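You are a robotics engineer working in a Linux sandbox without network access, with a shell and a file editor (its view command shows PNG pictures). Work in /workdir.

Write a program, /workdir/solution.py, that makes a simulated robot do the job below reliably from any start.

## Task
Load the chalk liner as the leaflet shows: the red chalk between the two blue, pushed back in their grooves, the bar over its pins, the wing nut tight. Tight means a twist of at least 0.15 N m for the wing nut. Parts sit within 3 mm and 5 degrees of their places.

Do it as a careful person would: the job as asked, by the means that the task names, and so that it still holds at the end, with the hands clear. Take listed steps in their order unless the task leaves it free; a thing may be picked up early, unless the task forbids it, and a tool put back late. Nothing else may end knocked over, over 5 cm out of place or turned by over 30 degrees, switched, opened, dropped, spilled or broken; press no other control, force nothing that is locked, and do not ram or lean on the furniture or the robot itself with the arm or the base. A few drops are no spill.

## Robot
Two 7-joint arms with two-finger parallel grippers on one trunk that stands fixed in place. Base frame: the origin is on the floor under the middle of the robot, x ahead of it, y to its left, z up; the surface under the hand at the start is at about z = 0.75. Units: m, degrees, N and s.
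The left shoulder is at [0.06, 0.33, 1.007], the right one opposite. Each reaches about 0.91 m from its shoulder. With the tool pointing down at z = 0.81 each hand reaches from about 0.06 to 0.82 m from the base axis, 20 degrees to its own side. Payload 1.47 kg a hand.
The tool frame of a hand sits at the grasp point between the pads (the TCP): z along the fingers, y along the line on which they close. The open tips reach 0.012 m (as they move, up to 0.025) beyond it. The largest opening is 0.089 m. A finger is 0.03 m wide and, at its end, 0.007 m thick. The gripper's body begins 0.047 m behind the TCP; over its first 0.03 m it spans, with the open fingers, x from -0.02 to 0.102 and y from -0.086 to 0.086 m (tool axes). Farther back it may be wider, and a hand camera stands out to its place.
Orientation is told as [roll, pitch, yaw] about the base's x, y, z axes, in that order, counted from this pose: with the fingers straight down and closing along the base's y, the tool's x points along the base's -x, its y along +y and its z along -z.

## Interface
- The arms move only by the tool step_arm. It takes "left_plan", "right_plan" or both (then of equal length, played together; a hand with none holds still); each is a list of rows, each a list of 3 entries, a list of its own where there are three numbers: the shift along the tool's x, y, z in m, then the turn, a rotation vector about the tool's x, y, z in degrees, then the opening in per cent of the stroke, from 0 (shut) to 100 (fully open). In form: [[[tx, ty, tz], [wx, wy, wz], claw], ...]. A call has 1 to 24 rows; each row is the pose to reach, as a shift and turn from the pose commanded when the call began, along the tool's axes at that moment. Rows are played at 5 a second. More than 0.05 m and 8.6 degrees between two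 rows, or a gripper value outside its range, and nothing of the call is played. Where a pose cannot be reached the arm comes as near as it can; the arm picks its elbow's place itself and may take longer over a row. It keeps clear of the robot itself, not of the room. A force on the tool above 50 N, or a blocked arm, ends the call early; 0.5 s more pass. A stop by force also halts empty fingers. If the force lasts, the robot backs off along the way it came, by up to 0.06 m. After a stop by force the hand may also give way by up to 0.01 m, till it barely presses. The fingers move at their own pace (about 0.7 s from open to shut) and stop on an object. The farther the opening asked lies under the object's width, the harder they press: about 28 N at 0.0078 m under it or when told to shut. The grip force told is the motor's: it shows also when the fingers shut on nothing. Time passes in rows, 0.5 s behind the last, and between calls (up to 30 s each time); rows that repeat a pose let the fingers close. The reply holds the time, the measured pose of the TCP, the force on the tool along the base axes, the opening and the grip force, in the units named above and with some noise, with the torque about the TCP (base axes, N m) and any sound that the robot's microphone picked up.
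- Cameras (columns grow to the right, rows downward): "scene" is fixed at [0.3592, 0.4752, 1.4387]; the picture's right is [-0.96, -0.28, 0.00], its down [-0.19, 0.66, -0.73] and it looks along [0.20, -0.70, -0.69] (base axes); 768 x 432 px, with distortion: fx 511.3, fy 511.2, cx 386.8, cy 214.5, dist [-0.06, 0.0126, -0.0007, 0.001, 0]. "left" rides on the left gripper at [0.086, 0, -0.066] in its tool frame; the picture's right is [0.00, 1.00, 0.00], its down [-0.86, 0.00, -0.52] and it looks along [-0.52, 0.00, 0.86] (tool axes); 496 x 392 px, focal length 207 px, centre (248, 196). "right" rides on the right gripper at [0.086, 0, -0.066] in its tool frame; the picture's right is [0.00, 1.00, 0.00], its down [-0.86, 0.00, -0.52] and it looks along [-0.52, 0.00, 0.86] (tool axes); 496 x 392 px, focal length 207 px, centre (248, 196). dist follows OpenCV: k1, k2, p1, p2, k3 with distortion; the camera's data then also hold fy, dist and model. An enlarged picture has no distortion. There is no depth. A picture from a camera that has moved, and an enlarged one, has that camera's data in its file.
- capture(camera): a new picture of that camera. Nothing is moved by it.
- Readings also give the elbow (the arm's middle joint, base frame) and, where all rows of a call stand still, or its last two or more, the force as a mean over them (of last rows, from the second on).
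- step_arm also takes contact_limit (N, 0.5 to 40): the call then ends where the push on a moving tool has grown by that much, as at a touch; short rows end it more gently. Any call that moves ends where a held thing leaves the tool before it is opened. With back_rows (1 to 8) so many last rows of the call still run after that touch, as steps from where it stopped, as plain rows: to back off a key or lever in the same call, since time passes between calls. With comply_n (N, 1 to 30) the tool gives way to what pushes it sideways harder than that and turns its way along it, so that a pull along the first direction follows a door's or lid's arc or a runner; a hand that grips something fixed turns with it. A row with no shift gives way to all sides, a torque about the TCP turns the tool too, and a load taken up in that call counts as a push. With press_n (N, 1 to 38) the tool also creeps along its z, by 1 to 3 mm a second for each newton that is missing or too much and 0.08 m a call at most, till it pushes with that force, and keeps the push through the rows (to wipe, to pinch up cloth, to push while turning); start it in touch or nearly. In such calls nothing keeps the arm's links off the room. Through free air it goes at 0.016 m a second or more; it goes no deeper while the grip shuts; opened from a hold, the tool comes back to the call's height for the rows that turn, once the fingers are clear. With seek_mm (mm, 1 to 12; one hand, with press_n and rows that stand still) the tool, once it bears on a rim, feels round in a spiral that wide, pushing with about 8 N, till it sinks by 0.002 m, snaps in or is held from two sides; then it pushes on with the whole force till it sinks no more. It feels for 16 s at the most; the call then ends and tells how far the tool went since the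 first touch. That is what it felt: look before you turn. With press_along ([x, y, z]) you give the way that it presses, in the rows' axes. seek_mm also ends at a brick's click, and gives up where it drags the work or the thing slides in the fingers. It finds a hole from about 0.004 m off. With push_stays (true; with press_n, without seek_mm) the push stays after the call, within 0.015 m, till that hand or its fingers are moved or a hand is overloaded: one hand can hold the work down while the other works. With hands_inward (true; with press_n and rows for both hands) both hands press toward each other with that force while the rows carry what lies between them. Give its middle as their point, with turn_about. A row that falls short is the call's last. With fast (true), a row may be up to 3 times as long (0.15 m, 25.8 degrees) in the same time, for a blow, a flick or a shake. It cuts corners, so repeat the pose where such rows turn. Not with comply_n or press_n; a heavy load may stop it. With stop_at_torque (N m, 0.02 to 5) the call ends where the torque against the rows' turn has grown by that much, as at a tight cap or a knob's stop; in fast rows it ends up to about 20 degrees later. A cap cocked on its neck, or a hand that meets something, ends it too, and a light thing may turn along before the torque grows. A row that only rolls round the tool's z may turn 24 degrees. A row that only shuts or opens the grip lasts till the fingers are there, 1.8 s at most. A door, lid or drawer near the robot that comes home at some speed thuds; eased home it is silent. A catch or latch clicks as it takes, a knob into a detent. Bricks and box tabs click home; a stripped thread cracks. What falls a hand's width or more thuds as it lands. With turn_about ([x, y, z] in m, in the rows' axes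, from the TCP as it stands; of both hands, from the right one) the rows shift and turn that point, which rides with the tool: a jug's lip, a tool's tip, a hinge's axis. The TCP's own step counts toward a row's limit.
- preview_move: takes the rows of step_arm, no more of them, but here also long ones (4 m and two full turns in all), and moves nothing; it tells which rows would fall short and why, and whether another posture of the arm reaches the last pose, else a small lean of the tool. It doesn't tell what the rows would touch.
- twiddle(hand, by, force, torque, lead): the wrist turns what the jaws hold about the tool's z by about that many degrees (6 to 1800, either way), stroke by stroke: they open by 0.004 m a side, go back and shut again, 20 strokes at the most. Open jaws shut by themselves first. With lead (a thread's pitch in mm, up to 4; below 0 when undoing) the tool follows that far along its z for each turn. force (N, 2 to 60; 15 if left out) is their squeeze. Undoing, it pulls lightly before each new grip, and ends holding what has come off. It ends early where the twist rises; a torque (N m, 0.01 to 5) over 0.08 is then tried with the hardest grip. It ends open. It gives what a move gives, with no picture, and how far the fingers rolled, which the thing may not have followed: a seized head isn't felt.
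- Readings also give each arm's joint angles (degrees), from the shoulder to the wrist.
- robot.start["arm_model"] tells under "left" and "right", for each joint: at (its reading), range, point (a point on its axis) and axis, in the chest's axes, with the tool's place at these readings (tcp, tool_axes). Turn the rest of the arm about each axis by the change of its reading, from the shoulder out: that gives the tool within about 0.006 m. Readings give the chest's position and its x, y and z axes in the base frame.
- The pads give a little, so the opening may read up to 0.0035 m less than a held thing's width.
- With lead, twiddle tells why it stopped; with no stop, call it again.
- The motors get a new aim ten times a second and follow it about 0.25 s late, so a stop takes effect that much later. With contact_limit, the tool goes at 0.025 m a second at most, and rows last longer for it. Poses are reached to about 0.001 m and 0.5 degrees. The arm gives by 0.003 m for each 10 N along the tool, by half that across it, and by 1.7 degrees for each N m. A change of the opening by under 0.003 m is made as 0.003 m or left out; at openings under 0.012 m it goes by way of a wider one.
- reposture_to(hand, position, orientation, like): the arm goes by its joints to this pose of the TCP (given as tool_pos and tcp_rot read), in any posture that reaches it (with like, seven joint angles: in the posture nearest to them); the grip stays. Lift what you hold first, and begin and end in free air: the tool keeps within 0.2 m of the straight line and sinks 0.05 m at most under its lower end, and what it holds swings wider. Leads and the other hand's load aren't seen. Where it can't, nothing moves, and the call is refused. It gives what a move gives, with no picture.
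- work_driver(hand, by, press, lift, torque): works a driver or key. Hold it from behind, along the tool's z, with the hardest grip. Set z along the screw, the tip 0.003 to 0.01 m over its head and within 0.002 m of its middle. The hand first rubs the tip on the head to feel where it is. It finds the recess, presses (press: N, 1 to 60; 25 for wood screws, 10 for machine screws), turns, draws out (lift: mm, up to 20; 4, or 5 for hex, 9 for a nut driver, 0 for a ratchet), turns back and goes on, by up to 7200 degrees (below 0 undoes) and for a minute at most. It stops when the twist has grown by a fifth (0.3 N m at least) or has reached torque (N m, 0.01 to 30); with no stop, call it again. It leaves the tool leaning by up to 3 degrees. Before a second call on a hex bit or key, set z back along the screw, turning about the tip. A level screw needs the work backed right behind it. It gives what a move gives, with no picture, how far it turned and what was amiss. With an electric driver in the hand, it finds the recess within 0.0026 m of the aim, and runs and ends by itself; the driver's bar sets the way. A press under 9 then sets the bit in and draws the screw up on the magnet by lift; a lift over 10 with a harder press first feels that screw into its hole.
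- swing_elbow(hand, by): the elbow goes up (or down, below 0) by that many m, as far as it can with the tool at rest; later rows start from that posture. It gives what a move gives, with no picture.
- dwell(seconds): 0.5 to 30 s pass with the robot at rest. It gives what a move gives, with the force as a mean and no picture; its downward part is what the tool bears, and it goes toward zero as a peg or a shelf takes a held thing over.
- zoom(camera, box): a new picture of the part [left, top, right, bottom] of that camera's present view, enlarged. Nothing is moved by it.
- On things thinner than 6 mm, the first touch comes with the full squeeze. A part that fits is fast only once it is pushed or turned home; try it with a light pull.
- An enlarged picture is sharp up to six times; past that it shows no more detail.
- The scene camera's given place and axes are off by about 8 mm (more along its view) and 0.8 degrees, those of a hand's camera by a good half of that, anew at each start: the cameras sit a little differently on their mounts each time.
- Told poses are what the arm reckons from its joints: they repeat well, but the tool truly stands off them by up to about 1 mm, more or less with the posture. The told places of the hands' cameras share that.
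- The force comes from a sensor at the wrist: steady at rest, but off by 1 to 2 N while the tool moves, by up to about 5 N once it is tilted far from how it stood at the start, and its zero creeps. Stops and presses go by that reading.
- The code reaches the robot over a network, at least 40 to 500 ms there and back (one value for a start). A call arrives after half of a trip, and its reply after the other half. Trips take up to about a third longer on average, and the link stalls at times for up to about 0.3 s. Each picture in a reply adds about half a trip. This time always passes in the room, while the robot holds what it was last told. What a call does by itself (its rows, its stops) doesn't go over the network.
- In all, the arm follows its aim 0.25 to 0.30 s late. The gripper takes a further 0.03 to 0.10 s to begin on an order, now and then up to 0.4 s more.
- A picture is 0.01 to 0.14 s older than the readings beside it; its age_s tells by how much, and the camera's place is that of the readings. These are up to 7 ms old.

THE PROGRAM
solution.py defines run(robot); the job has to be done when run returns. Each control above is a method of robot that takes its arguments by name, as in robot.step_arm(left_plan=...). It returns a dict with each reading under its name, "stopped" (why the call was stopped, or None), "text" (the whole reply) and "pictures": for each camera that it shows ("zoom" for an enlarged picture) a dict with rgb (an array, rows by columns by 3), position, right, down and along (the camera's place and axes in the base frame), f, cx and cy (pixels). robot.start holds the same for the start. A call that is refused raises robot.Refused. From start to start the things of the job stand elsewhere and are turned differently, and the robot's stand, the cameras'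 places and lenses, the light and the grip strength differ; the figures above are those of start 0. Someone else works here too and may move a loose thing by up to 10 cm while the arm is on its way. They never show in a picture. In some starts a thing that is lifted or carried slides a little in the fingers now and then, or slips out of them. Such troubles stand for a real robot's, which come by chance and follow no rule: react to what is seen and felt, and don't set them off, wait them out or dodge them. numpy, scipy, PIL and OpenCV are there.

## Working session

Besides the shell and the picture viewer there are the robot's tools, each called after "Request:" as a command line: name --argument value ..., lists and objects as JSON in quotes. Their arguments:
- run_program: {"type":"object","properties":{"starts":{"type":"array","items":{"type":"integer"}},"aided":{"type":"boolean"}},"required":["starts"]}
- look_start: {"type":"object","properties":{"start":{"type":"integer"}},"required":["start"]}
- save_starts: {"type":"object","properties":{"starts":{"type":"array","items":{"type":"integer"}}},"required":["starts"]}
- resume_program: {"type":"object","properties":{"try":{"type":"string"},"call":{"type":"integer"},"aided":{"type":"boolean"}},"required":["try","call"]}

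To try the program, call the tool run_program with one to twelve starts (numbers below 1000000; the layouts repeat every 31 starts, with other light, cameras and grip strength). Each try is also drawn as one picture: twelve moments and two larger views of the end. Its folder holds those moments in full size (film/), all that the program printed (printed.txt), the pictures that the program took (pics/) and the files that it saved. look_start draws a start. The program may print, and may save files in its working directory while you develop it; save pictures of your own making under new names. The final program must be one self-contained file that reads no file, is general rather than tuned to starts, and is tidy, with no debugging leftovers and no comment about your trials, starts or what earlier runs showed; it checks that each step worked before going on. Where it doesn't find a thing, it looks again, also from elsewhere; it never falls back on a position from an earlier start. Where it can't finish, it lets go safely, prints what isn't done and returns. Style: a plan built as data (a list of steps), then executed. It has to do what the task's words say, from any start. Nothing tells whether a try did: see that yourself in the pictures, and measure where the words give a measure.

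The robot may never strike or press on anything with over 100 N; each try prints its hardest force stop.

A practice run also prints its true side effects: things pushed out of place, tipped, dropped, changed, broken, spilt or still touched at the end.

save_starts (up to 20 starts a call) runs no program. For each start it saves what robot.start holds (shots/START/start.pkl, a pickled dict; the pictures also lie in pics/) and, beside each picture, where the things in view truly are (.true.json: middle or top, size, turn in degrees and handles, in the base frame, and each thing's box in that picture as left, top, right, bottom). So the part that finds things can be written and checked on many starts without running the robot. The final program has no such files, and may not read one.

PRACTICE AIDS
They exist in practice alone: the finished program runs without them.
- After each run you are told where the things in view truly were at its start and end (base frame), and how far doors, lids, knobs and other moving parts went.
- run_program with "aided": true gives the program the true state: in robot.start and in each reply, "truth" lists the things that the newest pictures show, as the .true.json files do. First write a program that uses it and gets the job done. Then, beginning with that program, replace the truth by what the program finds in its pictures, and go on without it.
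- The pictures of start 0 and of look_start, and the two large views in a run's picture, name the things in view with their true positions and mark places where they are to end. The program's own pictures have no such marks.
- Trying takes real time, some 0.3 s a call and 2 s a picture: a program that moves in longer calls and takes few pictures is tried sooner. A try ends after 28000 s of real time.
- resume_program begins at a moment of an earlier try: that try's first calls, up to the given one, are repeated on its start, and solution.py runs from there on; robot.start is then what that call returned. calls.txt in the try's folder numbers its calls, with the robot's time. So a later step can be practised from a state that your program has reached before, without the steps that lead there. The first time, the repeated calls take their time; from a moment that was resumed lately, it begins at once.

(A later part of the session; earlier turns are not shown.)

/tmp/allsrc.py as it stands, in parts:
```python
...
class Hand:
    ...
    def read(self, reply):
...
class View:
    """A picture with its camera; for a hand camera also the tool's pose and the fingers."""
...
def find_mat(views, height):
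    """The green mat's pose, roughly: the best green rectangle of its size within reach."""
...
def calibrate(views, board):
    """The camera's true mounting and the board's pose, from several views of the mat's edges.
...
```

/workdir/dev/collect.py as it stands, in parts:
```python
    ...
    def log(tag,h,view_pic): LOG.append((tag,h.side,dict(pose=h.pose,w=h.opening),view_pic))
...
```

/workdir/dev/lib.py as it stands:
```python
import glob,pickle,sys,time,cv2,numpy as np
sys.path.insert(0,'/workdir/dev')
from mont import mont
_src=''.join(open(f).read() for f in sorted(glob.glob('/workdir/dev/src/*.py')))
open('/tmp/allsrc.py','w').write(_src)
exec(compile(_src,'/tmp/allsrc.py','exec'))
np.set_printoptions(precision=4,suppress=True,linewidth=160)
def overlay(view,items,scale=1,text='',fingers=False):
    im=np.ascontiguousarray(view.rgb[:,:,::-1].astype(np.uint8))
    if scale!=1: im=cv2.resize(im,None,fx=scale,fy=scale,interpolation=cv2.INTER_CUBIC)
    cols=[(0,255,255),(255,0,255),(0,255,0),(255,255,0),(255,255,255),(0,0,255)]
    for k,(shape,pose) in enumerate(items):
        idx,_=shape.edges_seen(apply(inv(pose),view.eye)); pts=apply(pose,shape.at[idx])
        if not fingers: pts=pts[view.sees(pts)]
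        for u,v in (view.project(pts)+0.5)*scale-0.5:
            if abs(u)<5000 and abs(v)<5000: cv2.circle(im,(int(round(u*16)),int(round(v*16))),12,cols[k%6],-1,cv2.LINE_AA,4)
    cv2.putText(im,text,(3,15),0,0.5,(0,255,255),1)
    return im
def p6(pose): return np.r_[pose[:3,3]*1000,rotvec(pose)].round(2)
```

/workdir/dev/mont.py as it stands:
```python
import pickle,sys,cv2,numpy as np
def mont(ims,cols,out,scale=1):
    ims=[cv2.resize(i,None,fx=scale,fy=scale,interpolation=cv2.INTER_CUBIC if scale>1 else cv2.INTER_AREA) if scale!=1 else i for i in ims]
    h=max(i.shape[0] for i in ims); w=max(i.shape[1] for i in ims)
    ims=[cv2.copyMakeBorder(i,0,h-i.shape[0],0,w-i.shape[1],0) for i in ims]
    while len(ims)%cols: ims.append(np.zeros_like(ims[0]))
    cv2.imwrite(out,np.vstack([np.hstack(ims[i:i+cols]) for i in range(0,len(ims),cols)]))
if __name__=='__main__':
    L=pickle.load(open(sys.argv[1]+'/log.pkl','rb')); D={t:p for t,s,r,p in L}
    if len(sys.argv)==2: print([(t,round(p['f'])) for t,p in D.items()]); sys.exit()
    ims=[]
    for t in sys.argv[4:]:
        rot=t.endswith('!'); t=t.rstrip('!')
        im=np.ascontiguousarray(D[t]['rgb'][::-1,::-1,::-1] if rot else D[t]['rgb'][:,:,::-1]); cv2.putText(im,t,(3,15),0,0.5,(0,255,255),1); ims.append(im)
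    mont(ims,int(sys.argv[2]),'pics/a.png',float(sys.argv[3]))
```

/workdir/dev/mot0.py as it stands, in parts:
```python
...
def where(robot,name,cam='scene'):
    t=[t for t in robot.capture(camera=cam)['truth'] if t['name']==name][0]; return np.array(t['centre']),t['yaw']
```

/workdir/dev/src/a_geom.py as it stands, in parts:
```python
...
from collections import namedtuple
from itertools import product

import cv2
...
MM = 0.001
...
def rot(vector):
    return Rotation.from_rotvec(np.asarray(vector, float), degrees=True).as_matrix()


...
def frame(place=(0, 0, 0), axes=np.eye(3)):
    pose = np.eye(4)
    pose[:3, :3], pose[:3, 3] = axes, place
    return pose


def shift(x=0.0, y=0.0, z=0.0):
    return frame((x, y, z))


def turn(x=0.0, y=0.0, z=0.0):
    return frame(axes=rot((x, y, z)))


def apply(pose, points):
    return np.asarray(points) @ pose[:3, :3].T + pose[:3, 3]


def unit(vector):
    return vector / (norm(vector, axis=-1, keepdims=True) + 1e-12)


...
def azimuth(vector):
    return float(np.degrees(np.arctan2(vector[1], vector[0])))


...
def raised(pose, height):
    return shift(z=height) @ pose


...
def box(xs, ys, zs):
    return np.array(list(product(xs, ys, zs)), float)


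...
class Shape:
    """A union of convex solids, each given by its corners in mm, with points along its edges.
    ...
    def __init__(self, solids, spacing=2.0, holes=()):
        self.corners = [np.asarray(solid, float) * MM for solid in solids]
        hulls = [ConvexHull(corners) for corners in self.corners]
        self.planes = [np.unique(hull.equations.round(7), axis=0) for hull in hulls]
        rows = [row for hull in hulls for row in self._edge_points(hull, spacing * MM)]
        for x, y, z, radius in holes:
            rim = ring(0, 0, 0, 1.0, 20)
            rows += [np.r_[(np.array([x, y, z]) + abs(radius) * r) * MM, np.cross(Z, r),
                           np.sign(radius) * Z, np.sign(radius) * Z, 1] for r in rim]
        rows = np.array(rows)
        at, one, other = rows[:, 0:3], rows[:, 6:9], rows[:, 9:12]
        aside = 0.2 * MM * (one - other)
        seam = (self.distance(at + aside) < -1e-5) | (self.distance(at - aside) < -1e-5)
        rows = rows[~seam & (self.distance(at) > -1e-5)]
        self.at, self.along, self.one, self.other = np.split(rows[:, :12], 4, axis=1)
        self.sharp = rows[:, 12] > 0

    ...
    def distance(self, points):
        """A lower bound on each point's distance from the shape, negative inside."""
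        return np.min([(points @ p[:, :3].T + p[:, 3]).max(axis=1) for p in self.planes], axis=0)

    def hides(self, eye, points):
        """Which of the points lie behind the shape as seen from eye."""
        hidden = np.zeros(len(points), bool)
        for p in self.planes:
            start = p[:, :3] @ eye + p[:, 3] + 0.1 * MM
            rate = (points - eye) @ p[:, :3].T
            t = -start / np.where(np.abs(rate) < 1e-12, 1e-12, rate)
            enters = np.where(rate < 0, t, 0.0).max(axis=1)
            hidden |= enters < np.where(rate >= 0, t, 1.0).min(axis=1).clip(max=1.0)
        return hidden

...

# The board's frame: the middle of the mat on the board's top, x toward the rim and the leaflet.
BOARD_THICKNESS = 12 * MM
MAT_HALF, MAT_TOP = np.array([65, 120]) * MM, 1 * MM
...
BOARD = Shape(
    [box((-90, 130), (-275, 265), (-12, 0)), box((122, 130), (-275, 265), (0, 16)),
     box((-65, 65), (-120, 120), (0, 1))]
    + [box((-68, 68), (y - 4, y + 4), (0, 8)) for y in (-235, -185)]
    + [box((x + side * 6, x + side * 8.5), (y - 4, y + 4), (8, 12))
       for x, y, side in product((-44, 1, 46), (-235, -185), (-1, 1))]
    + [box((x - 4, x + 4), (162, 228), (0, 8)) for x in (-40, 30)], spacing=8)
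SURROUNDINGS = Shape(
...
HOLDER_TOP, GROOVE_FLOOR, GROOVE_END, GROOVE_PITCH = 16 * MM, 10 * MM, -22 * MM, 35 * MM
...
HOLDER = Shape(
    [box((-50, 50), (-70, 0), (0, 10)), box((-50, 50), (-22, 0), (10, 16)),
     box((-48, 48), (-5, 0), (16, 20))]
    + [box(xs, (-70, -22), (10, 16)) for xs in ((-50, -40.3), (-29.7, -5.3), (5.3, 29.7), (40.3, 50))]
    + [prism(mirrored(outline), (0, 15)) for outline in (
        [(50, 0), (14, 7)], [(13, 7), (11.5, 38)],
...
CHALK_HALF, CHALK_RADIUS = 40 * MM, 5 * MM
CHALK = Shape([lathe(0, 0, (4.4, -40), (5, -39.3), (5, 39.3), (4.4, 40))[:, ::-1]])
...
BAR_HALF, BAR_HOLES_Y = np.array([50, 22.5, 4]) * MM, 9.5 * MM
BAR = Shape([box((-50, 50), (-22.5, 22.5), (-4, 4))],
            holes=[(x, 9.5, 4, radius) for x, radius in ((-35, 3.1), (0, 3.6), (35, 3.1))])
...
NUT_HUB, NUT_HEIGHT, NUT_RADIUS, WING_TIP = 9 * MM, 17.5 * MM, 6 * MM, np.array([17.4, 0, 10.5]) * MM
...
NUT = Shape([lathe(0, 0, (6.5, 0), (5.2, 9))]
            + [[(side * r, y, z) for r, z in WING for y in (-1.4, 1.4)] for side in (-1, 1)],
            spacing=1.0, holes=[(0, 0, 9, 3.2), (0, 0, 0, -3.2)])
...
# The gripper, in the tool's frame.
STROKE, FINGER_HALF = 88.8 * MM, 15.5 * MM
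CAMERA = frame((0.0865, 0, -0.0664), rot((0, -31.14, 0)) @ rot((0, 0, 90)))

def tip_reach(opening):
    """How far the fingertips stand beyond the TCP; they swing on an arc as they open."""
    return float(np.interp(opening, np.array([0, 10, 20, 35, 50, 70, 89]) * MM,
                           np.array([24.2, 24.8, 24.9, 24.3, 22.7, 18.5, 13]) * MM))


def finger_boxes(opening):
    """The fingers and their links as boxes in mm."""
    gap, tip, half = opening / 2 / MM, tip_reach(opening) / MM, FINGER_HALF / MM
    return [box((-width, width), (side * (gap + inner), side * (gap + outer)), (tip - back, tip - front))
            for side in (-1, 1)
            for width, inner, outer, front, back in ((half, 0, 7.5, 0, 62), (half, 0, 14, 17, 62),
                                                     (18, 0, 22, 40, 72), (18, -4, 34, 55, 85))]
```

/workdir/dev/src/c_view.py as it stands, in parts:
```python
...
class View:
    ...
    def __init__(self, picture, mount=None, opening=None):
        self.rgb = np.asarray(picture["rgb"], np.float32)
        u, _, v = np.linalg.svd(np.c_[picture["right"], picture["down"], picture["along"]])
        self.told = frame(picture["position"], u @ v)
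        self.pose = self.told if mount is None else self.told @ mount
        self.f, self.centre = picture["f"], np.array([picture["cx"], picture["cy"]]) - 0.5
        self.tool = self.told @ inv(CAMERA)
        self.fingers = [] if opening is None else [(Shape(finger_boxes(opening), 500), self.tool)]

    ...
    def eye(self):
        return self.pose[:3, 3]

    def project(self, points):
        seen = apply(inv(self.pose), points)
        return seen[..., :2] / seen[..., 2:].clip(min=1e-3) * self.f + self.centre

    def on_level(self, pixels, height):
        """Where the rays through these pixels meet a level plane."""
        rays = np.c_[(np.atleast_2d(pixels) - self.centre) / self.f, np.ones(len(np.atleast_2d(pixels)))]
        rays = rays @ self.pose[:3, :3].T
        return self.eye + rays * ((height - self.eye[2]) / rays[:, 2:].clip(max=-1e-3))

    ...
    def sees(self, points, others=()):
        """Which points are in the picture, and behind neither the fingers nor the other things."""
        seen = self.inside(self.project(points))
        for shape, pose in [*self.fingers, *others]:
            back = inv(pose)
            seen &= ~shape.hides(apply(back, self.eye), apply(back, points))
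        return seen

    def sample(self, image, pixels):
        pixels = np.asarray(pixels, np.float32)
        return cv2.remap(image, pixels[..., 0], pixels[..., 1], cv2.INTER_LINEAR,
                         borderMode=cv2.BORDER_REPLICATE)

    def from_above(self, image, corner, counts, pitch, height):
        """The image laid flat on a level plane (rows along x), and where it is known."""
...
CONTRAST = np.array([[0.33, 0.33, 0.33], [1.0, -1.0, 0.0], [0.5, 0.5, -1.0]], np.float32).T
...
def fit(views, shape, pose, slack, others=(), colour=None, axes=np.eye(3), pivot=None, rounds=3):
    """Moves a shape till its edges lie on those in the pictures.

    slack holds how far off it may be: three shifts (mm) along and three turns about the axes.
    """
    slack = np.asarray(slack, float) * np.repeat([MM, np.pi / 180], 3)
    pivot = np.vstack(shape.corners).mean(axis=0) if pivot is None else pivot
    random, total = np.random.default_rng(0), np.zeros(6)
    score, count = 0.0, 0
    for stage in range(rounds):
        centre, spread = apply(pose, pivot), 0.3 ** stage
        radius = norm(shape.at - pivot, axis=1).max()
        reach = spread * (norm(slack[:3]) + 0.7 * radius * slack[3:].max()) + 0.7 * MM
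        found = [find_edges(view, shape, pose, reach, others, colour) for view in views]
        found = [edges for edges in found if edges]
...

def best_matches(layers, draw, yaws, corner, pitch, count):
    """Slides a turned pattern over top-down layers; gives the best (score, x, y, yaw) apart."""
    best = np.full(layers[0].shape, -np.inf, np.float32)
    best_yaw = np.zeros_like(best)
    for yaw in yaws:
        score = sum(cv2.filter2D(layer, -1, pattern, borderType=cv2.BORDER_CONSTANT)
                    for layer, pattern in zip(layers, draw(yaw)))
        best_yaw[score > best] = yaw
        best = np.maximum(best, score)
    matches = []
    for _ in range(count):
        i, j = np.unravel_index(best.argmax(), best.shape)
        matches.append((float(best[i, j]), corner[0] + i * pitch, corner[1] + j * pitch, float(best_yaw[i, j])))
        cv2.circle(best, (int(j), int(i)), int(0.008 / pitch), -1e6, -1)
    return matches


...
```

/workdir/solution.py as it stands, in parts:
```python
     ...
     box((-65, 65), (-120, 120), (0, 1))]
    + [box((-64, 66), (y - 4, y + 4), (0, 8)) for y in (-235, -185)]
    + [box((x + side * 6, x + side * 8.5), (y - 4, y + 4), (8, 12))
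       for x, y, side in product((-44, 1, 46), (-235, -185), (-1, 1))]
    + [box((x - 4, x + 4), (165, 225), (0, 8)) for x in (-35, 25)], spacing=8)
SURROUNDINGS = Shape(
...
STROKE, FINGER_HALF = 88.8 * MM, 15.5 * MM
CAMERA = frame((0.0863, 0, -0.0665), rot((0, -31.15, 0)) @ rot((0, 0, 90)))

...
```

```bash
cd /workdir; rm -f pics/a.png; python3 - <<'E'
import re
p='dev/src/a_geom.py'; s=open(p).read()
s=s.replace("box((-64, 66), (y - 4, y + 4), (0, 8))","box((-68, 68), (y - 4, y + 4), (0, 8))")
s=s.replace("for x, y, side in product((-44, 1, 46)","for x, y, side in product((-44, 1, 46)")
s=s.replace("box((x - 4, x + 4), (165, 225), (0, 8)) for x in (-35, 25)","box((x - 4, x + 4), (162, 228), (0, 8)) for x in (-40, 30)")
s=s.replace("CAMERA = frame((0.0863, 0, -0.0665), rot((0, -31.15, 0))","CAMERA = frame((0.0865, 0, -0.0664), rot((0, -31.14, 0))")
open(p,'w').write(s)
E
cat > dev/t_ov2.py <<'E'
import sys; sys.path.insert(0,'dev')
from lib import *
ims=[]
s=14
L,T,b=pickle.load(open(f'runs/014_start{s}/log.pkl','rb')); M={}
for side in ('left','right'):
    vs=[View(p,None,r['w']) for t,sd,r,p in L if sd==side and t.startswith('cal')]
    M[side]=calibrate(vs[:4],find_mat(vs[:2],0.763).pose)
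V={(t,sd):(View(p,M[sd][0],r['w']),r['w']) for t,sd,r,p in L if p is not None}
for k in (('cal2','right'),('rack','right'),('shut','left'),('nut1z','left')):
    v,w=V[k]
    ims.append(overlay(v,[(BOARD,M[k[1]][1]),(Shape(finger_boxes(w),2),v.tool)],2,str(k),fingers=True))
mont(ims,2,'pics/a.png')
E
python3 dev/t_ov2.py
```

```text
(no output)
```

View /workdir/pics/a.png

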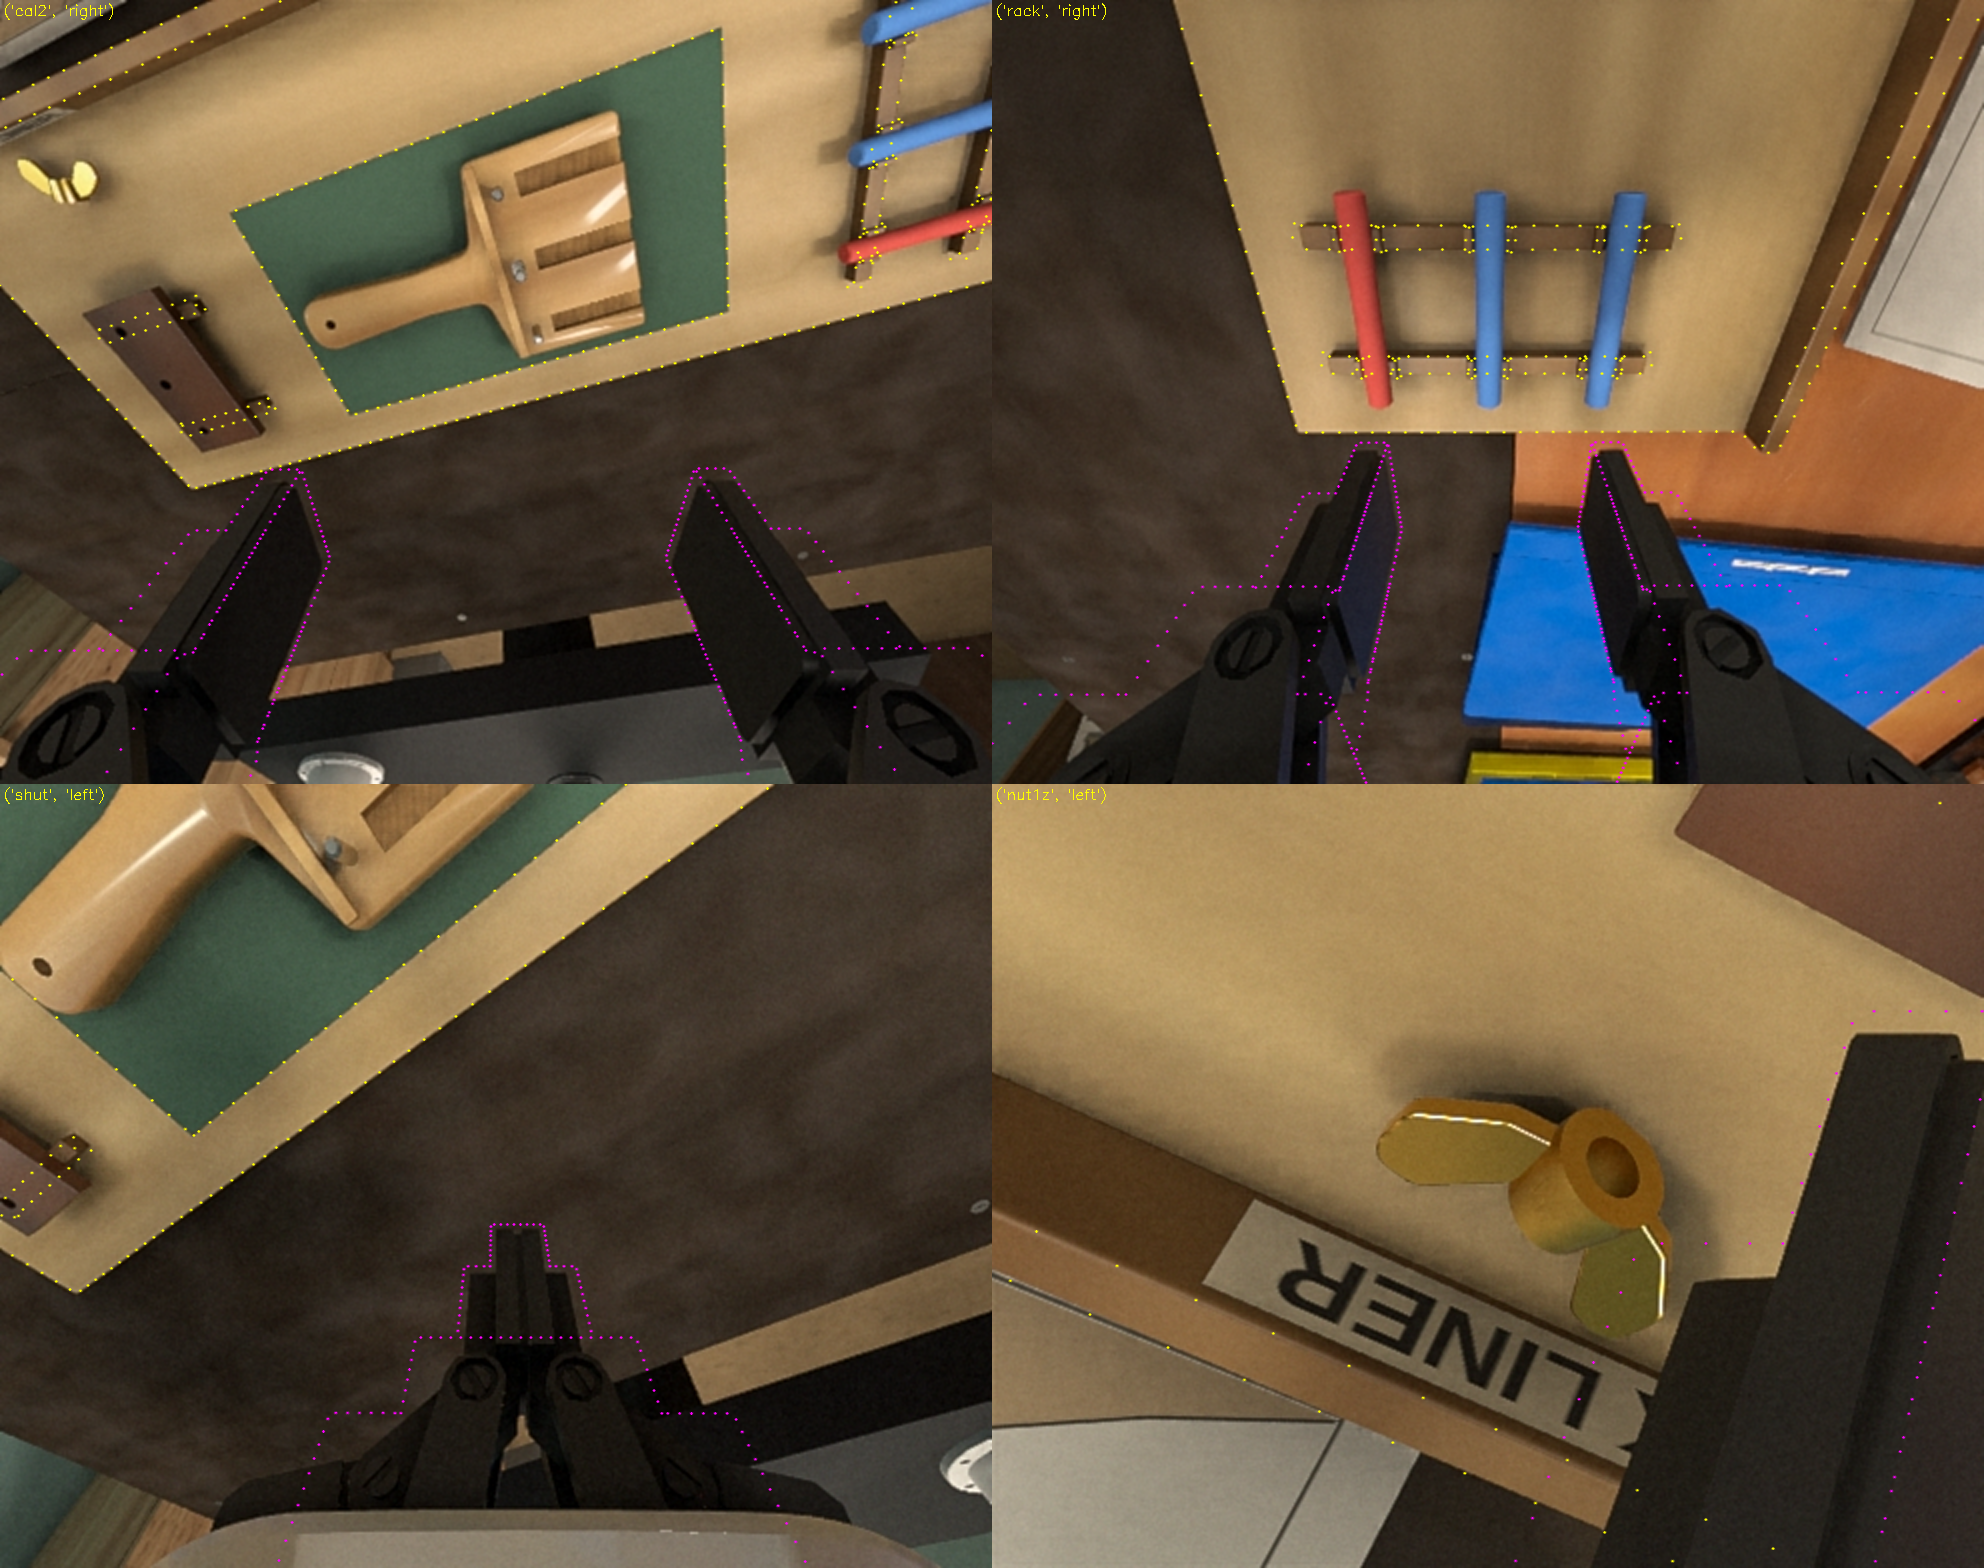

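```bash
cd /workdir; python3 - <<'E'
p='dev/src/a_geom.py'; s=open(p).read()
s=s.replace("from itertools import product\n","from functools import lru_cache\nfrom itertools import product\n")
s=s.replace('''    def hides(self, eye, points):''','''    def height(self, points):
        """The shape's top over or under each point; minus infinity beside it."""
        tops = []
        for p in self.planes:
            beyond = points[:, :2] @ p[:, :2].T + p[:, 3]
            up = p[:, 2] > 1e-6
            top = (-beyond[:, up] / p[up, 2]).min(axis=1)
            tops.append(np.where((beyond + top[:, None] * p[:, 2]).max(axis=1) < 1e-6, top, -np.inf))
        return np.max(tops, axis=0)

    def hides(self, eye, points):''')
s=s.replace('''        hulls = [ConvexHull(corners) for corners in self.corners]
''','''        self.points = np.vstack(self.corners)
        self.low, self.high = self.points.min(axis=0), self.points.max(axis=0)
        self.middle = (self.low + self.high) / 2
        hulls = [ConvexHull(corners) for corners in self.corners]
''')
s=s.replace('''# The board's frame:''','''def gap(shape, pose, other, other_pose, enough=15 * MM):
    """The room between two shapes, as far as it is less than enough."""
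    room = enough
    for one, two, between in ((shape, other, inv(other_pose) @ pose), (other, shape, inv(pose) @ other_pose)):
        points = apply(between, np.r_[one.at, one.points])
        points = points[((points > two.low - enough) & (points < two.high + enough)).all(axis=1)]
        if len(points):
            room = min(room, two.distance(points).min())
    return room


# The board's frame:''')
i=s.index('def finger_boxes')
s=s[:i]+'''@lru_cache(maxsize=None)
def fingers(opening):
    """The fingers and their links at an opening in whole mm."""
    half, tip = FINGER_HALF / MM, tip_reach(opening * MM) / MM
    return Shape([box((-width, width), side * (opening / 2 + np.array([inner, outer])), (tip - back, tip - front))
                  for side in (-1, 1)
                  for width, inner, outer, front, back in ((half, 0, 7, 0, 62), (half, 0, 13, 17, 62),
                                                           (18, 0, 20, 40, 72), (18, -4, 34, 55, 85))], spacing=3)


def fingers_at(opening):
    return fingers(round(opening / MM))
'''
s=s.replace('''STROKE, FINGER_HALF = 88.8 * MM, 15.5 * MM
''','''STROKE, FINGER_HALF = 88.8 * MM, 15.3 * MM
GRIPPER = Shape([box((-20, 102), (-86, 86), (-77, -47)), box((-30, 118), (-60, 60), (-110, -66)),
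                 box((-50, 50), (-50, 50), (-290, -110))], spacing=15)
''')
open(p,'w').write(s)
p='dev/src/c_view.py'; s=open(p).read()
s=s.replace("[(Shape(finger_boxes(opening), 500), self.tool)]","[(fingers_at(opening), self.tool)]")
s=s.replace("pivot = np.vstack(shape.corners).mean(axis=0) if pivot is None else pivot","pivot = shape.middle if pivot is None else pivot")
open(p,'w').write(s)
E
cat > dev/src/d_parts.py <<'E'


# ---------------------------------------------------------------------------------- parts

# A way to hold a part: a point between the pads and the closing line in the part's frame, the width
# there, how far the fingertips may reach beyond that point (mm), and how poor a hold it is.
Hold = namedtuple("Hold", "point line width depths cost")
GOOD_FIT = 0.45


class Part:
    """A loose thing: its shape, the ways to hold it, and where it was last seen."""
    shape, holds, symmetries, feet = None, (), (np.eye(4),), np.zeros((1, 3))

    def __init__(self, name, colour=None):
        self.name, self.colour, self.pose = name, colour, None

    @property
    def place(self):
        return apply(self.pose, self.shape.middle)

    def tidy(self, pose, up=Z):
        """Of the poses that look alike, the one that is most nearly right side up."""
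        return pose

    def put(self, pose, level):
        """The pose lowered or raised till the part rests on what is under it."""
        return raised(pose, level(apply(pose, self.feet)) - apply(pose, self.shape.points)[:, 2].min())

    def shown(self, views, pose, others):
        """Whether the pictures show the part's colour where it should be."""
        return True

    def blobs(self, views, level, sizes):
        """Middle and direction of the patches of the part's colour, the likeliest in size first."""
        found = []
        for view in views:
            mask = cv2.GaussianBlur(self.colour(view.rgb), (0, 0), view.f / 300) > 0.4
            mask = cv2.morphologyEx(mask.astype(np.uint8), cv2.MORPH_CLOSE, np.ones((3, 3), np.uint8),
                                    iterations=round(view.f / 200))
            count, labels, stats, _ = cv2.connectedComponentsWithStats(mask)
            for label in np.nonzero(stats[1:, cv2.CC_STAT_AREA] > 25)[0] + 1:
                pixels = np.argwhere(labels == label)[:, ::-1]
                pixels = pixels[::1 + len(pixels) // 2000]
                points = view.on_level(pixels, level(None) + 7 * MM)
                points = view.on_level(pixels, level(points[::1 + len(points) // 30], 75) + 7 * MM)
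                axes = np.linalg.eigh(np.cov(points[:, :2].T))[1][:, ::-1]
                low, high = np.percentile(points[:, :2] @ axes, (1, 99), axis=0)
                misfit = np.abs(np.log((high - low + MM) / sizes)).sum()
                if misfit < 1.8 and norm(points[0] - view.eye) < 0.5:
                    found.append((misfit, np.r_[axes @ (low + high) / 2, points[0, 2]], azimuth(axes[:, 0])))
        return [blob[1:] for blob in sorted(found, key=lambda blob: blob[0])]

    def outlines(self, views, level, heights, yaws):
        """Poses at which the part's outline, seen from above, matches edges in the pictures."""
        pitch, poses = 1.5 * MM, []
        flat = self.shape.at[:, 2] > self.face - 1.1 * MM
        flat &= (self.shape.at[:, 2] < self.face + 0.1 * MM) & (np.abs(self.shape.along[:, 2]) < 0.1)
        marks, along = self.shape.at[flat] - self.shape.middle, self.shape.along[flat]
        size = int(norm(marks[:, :2], axis=1).max() / pitch) + 4

        def draw(yaw):
            cells = np.rint(apply(turn(z=yaw), marks)[:, :2] / pitch).astype(int) + size
            twice = 2 * (np.arctan2(along[:, 1], along[:, 0]) + np.radians(yaw))
            patterns = np.zeros((2, 2 * size + 1, 2 * size + 1), np.float32)
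            for pattern, wave in zip(patterns, (np.cos(twice), np.sin(twice))):
                np.add.at(pattern, tuple(cells.T), wave / len(marks))
            return patterns

        for view, height in product(views, heights):
            height += level(None) + self.face - self.shape.low[2]
            rim = view.on_level(box((0, view.rgb.shape[1]), (0, view.rgb.shape[0]), (0,))[:, :2], height)
            low, high = (np.clip(end, view.eye - 0.27, view.eye + 0.27)[:2] for end in (rim.min(0), rim.max(0)))
            layers = edge_directions(*view.from_above(view.rgb, low, ((high - low) / pitch).astype(int) + 1,
                                                      pitch, height))
            for score, x, y, yaw in best_matches(layers, draw, yaws, low, pitch, 2):
                pose = shift(x, y, height - self.face) @ turn(z=yaw) @ shift(*-self.shape.middle[:2])
                poses.append((score, pose))
        return [pose for _, pose in sorted(poses, key=lambda entry: -entry[0])]


class Chalk(Part):
    shape, symmetries = CHALK, (np.eye(4), turn(z=180))
    feet = np.arange(-30, 31, 3)[:, None] * X * MM
    holds = [Hold(x * MM * X, Y, 2 * CHALK_RADIUS, (6, 3), cost)
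             for x, cost in ((28, 0), (-28, 0), (35.5, 0.3), (-35.5, 0.3), (0, 0))]

    def tidy(self, pose, up=Z):
        side = unit(np.cross(up, pose[:3, 0]))
        return frame(pose[:3, 3], np.c_[pose[:3, 0], side, np.cross(pose[:3, 0], side)])

    def shown(self, views, pose, others):
        axis, shares = apply(pose, np.arange(-37, 38, 2)[:, None] * X * MM), []
        for view in views:
            points = axis[view.sees(axis, others)]
            if len(points):
                shares += list(self.colour(view.sample(view.rgb, view.project(points)[None]))[0] > 0.3)
        return len(shares) > 8 and np.mean(shares) > 0.9

    def guesses(self, views, level):
        for middle, yaw in self.blobs(views, level, np.array([80, 11]) * MM):
            yield [self.put(frame(middle) @ turn(z=yaw), level)]


class Bar(Part):
    shape, face = BAR, BAR_HALF[2]
    feet = box(np.arange(-39, 40, 6), (-15, 15), (0,)) * MM
    holds = [Hold(np.zeros(3), Y, 2 * BAR_HALF[1], (1.5, 0.5), 0)]

    def tidy(self, pose, up=Z):
        return pose if pose[:3, 2] @ up > 0 else pose @ turn(y=180)

    def guesses(self, views, level):
        for pose in self.outlines(views, level, (-BOARD_THICKNESS, 0, 8 * MM), range(0, 180, 3)):
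            yield [self.put(pose @ turn(z=yaw), level) for yaw in (0, 180)]


class Nut(Part):
    shape, symmetries, feet = NUT, (np.eye(4), turn(z=180)), np.array([NUT.middle])
    pinch = Hold(np.array([0, 0, 13.5]) * MM, Y, 2.8 * MM, (3.5,), 0)
    tips = Hold(WING_TIP[2] * Z, X, 2 * WING_TIP[0], (7, 4.5, 3.2), 1)
    holds = [pinch, tips, Hold(NUT.middle, Z, NUT_HEIGHT, (4.5, 3.2), 3)]

    def shown(self, views, pose, others):
        inner, shares = apply(pose, box((-13, -9, 0, 9, 13), (0,), (7, 8, 9)) * MM), []
        for view in views:
            points = inner[view.sees(inner, others)]
            if len(points):
                shares += list(self.colour(view.sample(view.rgb, view.project(points)[None]))[0] > 0.2)
        return not shares or np.mean(shares) > 0.25

    def guesses(self, views, level):
        rests = [turn(z=yaw) for yaw in range(0, 180, 30)]
        rests += [turn(z=yaw) @ turn(x=90) for yaw in range(0, 360, 30)]
        for middle, _ in self.blobs(views, level, np.array([34, 17]) * MM):
            yield [self.put(frame(middle) @ rest @ frame(-NUT.middle), level) for rest in rests]


class Holder(Part):
    shape, face = HOLDER, HOLDER_TOP
    feet = box((-40, 40), (-60, 0), (0,)) * MM

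    def guesses(self, views, level):
        for pose in self.outlines(views, level, (MAT_TOP,), range(0, 360, 3)):
            yield [self.put(pose, level)]
E
python3 - <<'E'
p='/workdir/dev/src/c_view.py'; s=open(p).read()
s=s.replace('''def best_matches(''','''def edge_directions(image, known):
    """Two layers: how clear an edge each pixel is, times cosine and sine of twice its direction."""
    image = cv2.GaussianBlur(image, (0, 0), 0.7)
    channels = (image @ CONTRAST) / (image.mean(axis=2, keepdims=True) + 20)
    down, across = (cv2.Sobel(channels, cv2.CV_32F, *order) / 8 for order in ((0, 1), (1, 0)))
    whole = (down ** 2 + across ** 2).sum(axis=2) + 0.02 ** 2
    known = cv2.erode(known.astype(np.uint8), np.ones((5, 5), np.uint8))
    return [(layer.sum(axis=2) / whole * known).astype(np.float32)
            for layer in (across ** 2 - down ** 2, -2 * down * across)]


def best_matches(''')
open(p,'w').write(s)
E
python3 -c "
import sys; sys.path.insert(0,'dev')
from lib import *
print(len(fingers(24).at),len(GRIPPER.at),len(BOARD.at),len(HOLDER.at),len(CHALK.at),len(NUT.at))"
```

```text
568 217 780 1746 1080 472
```

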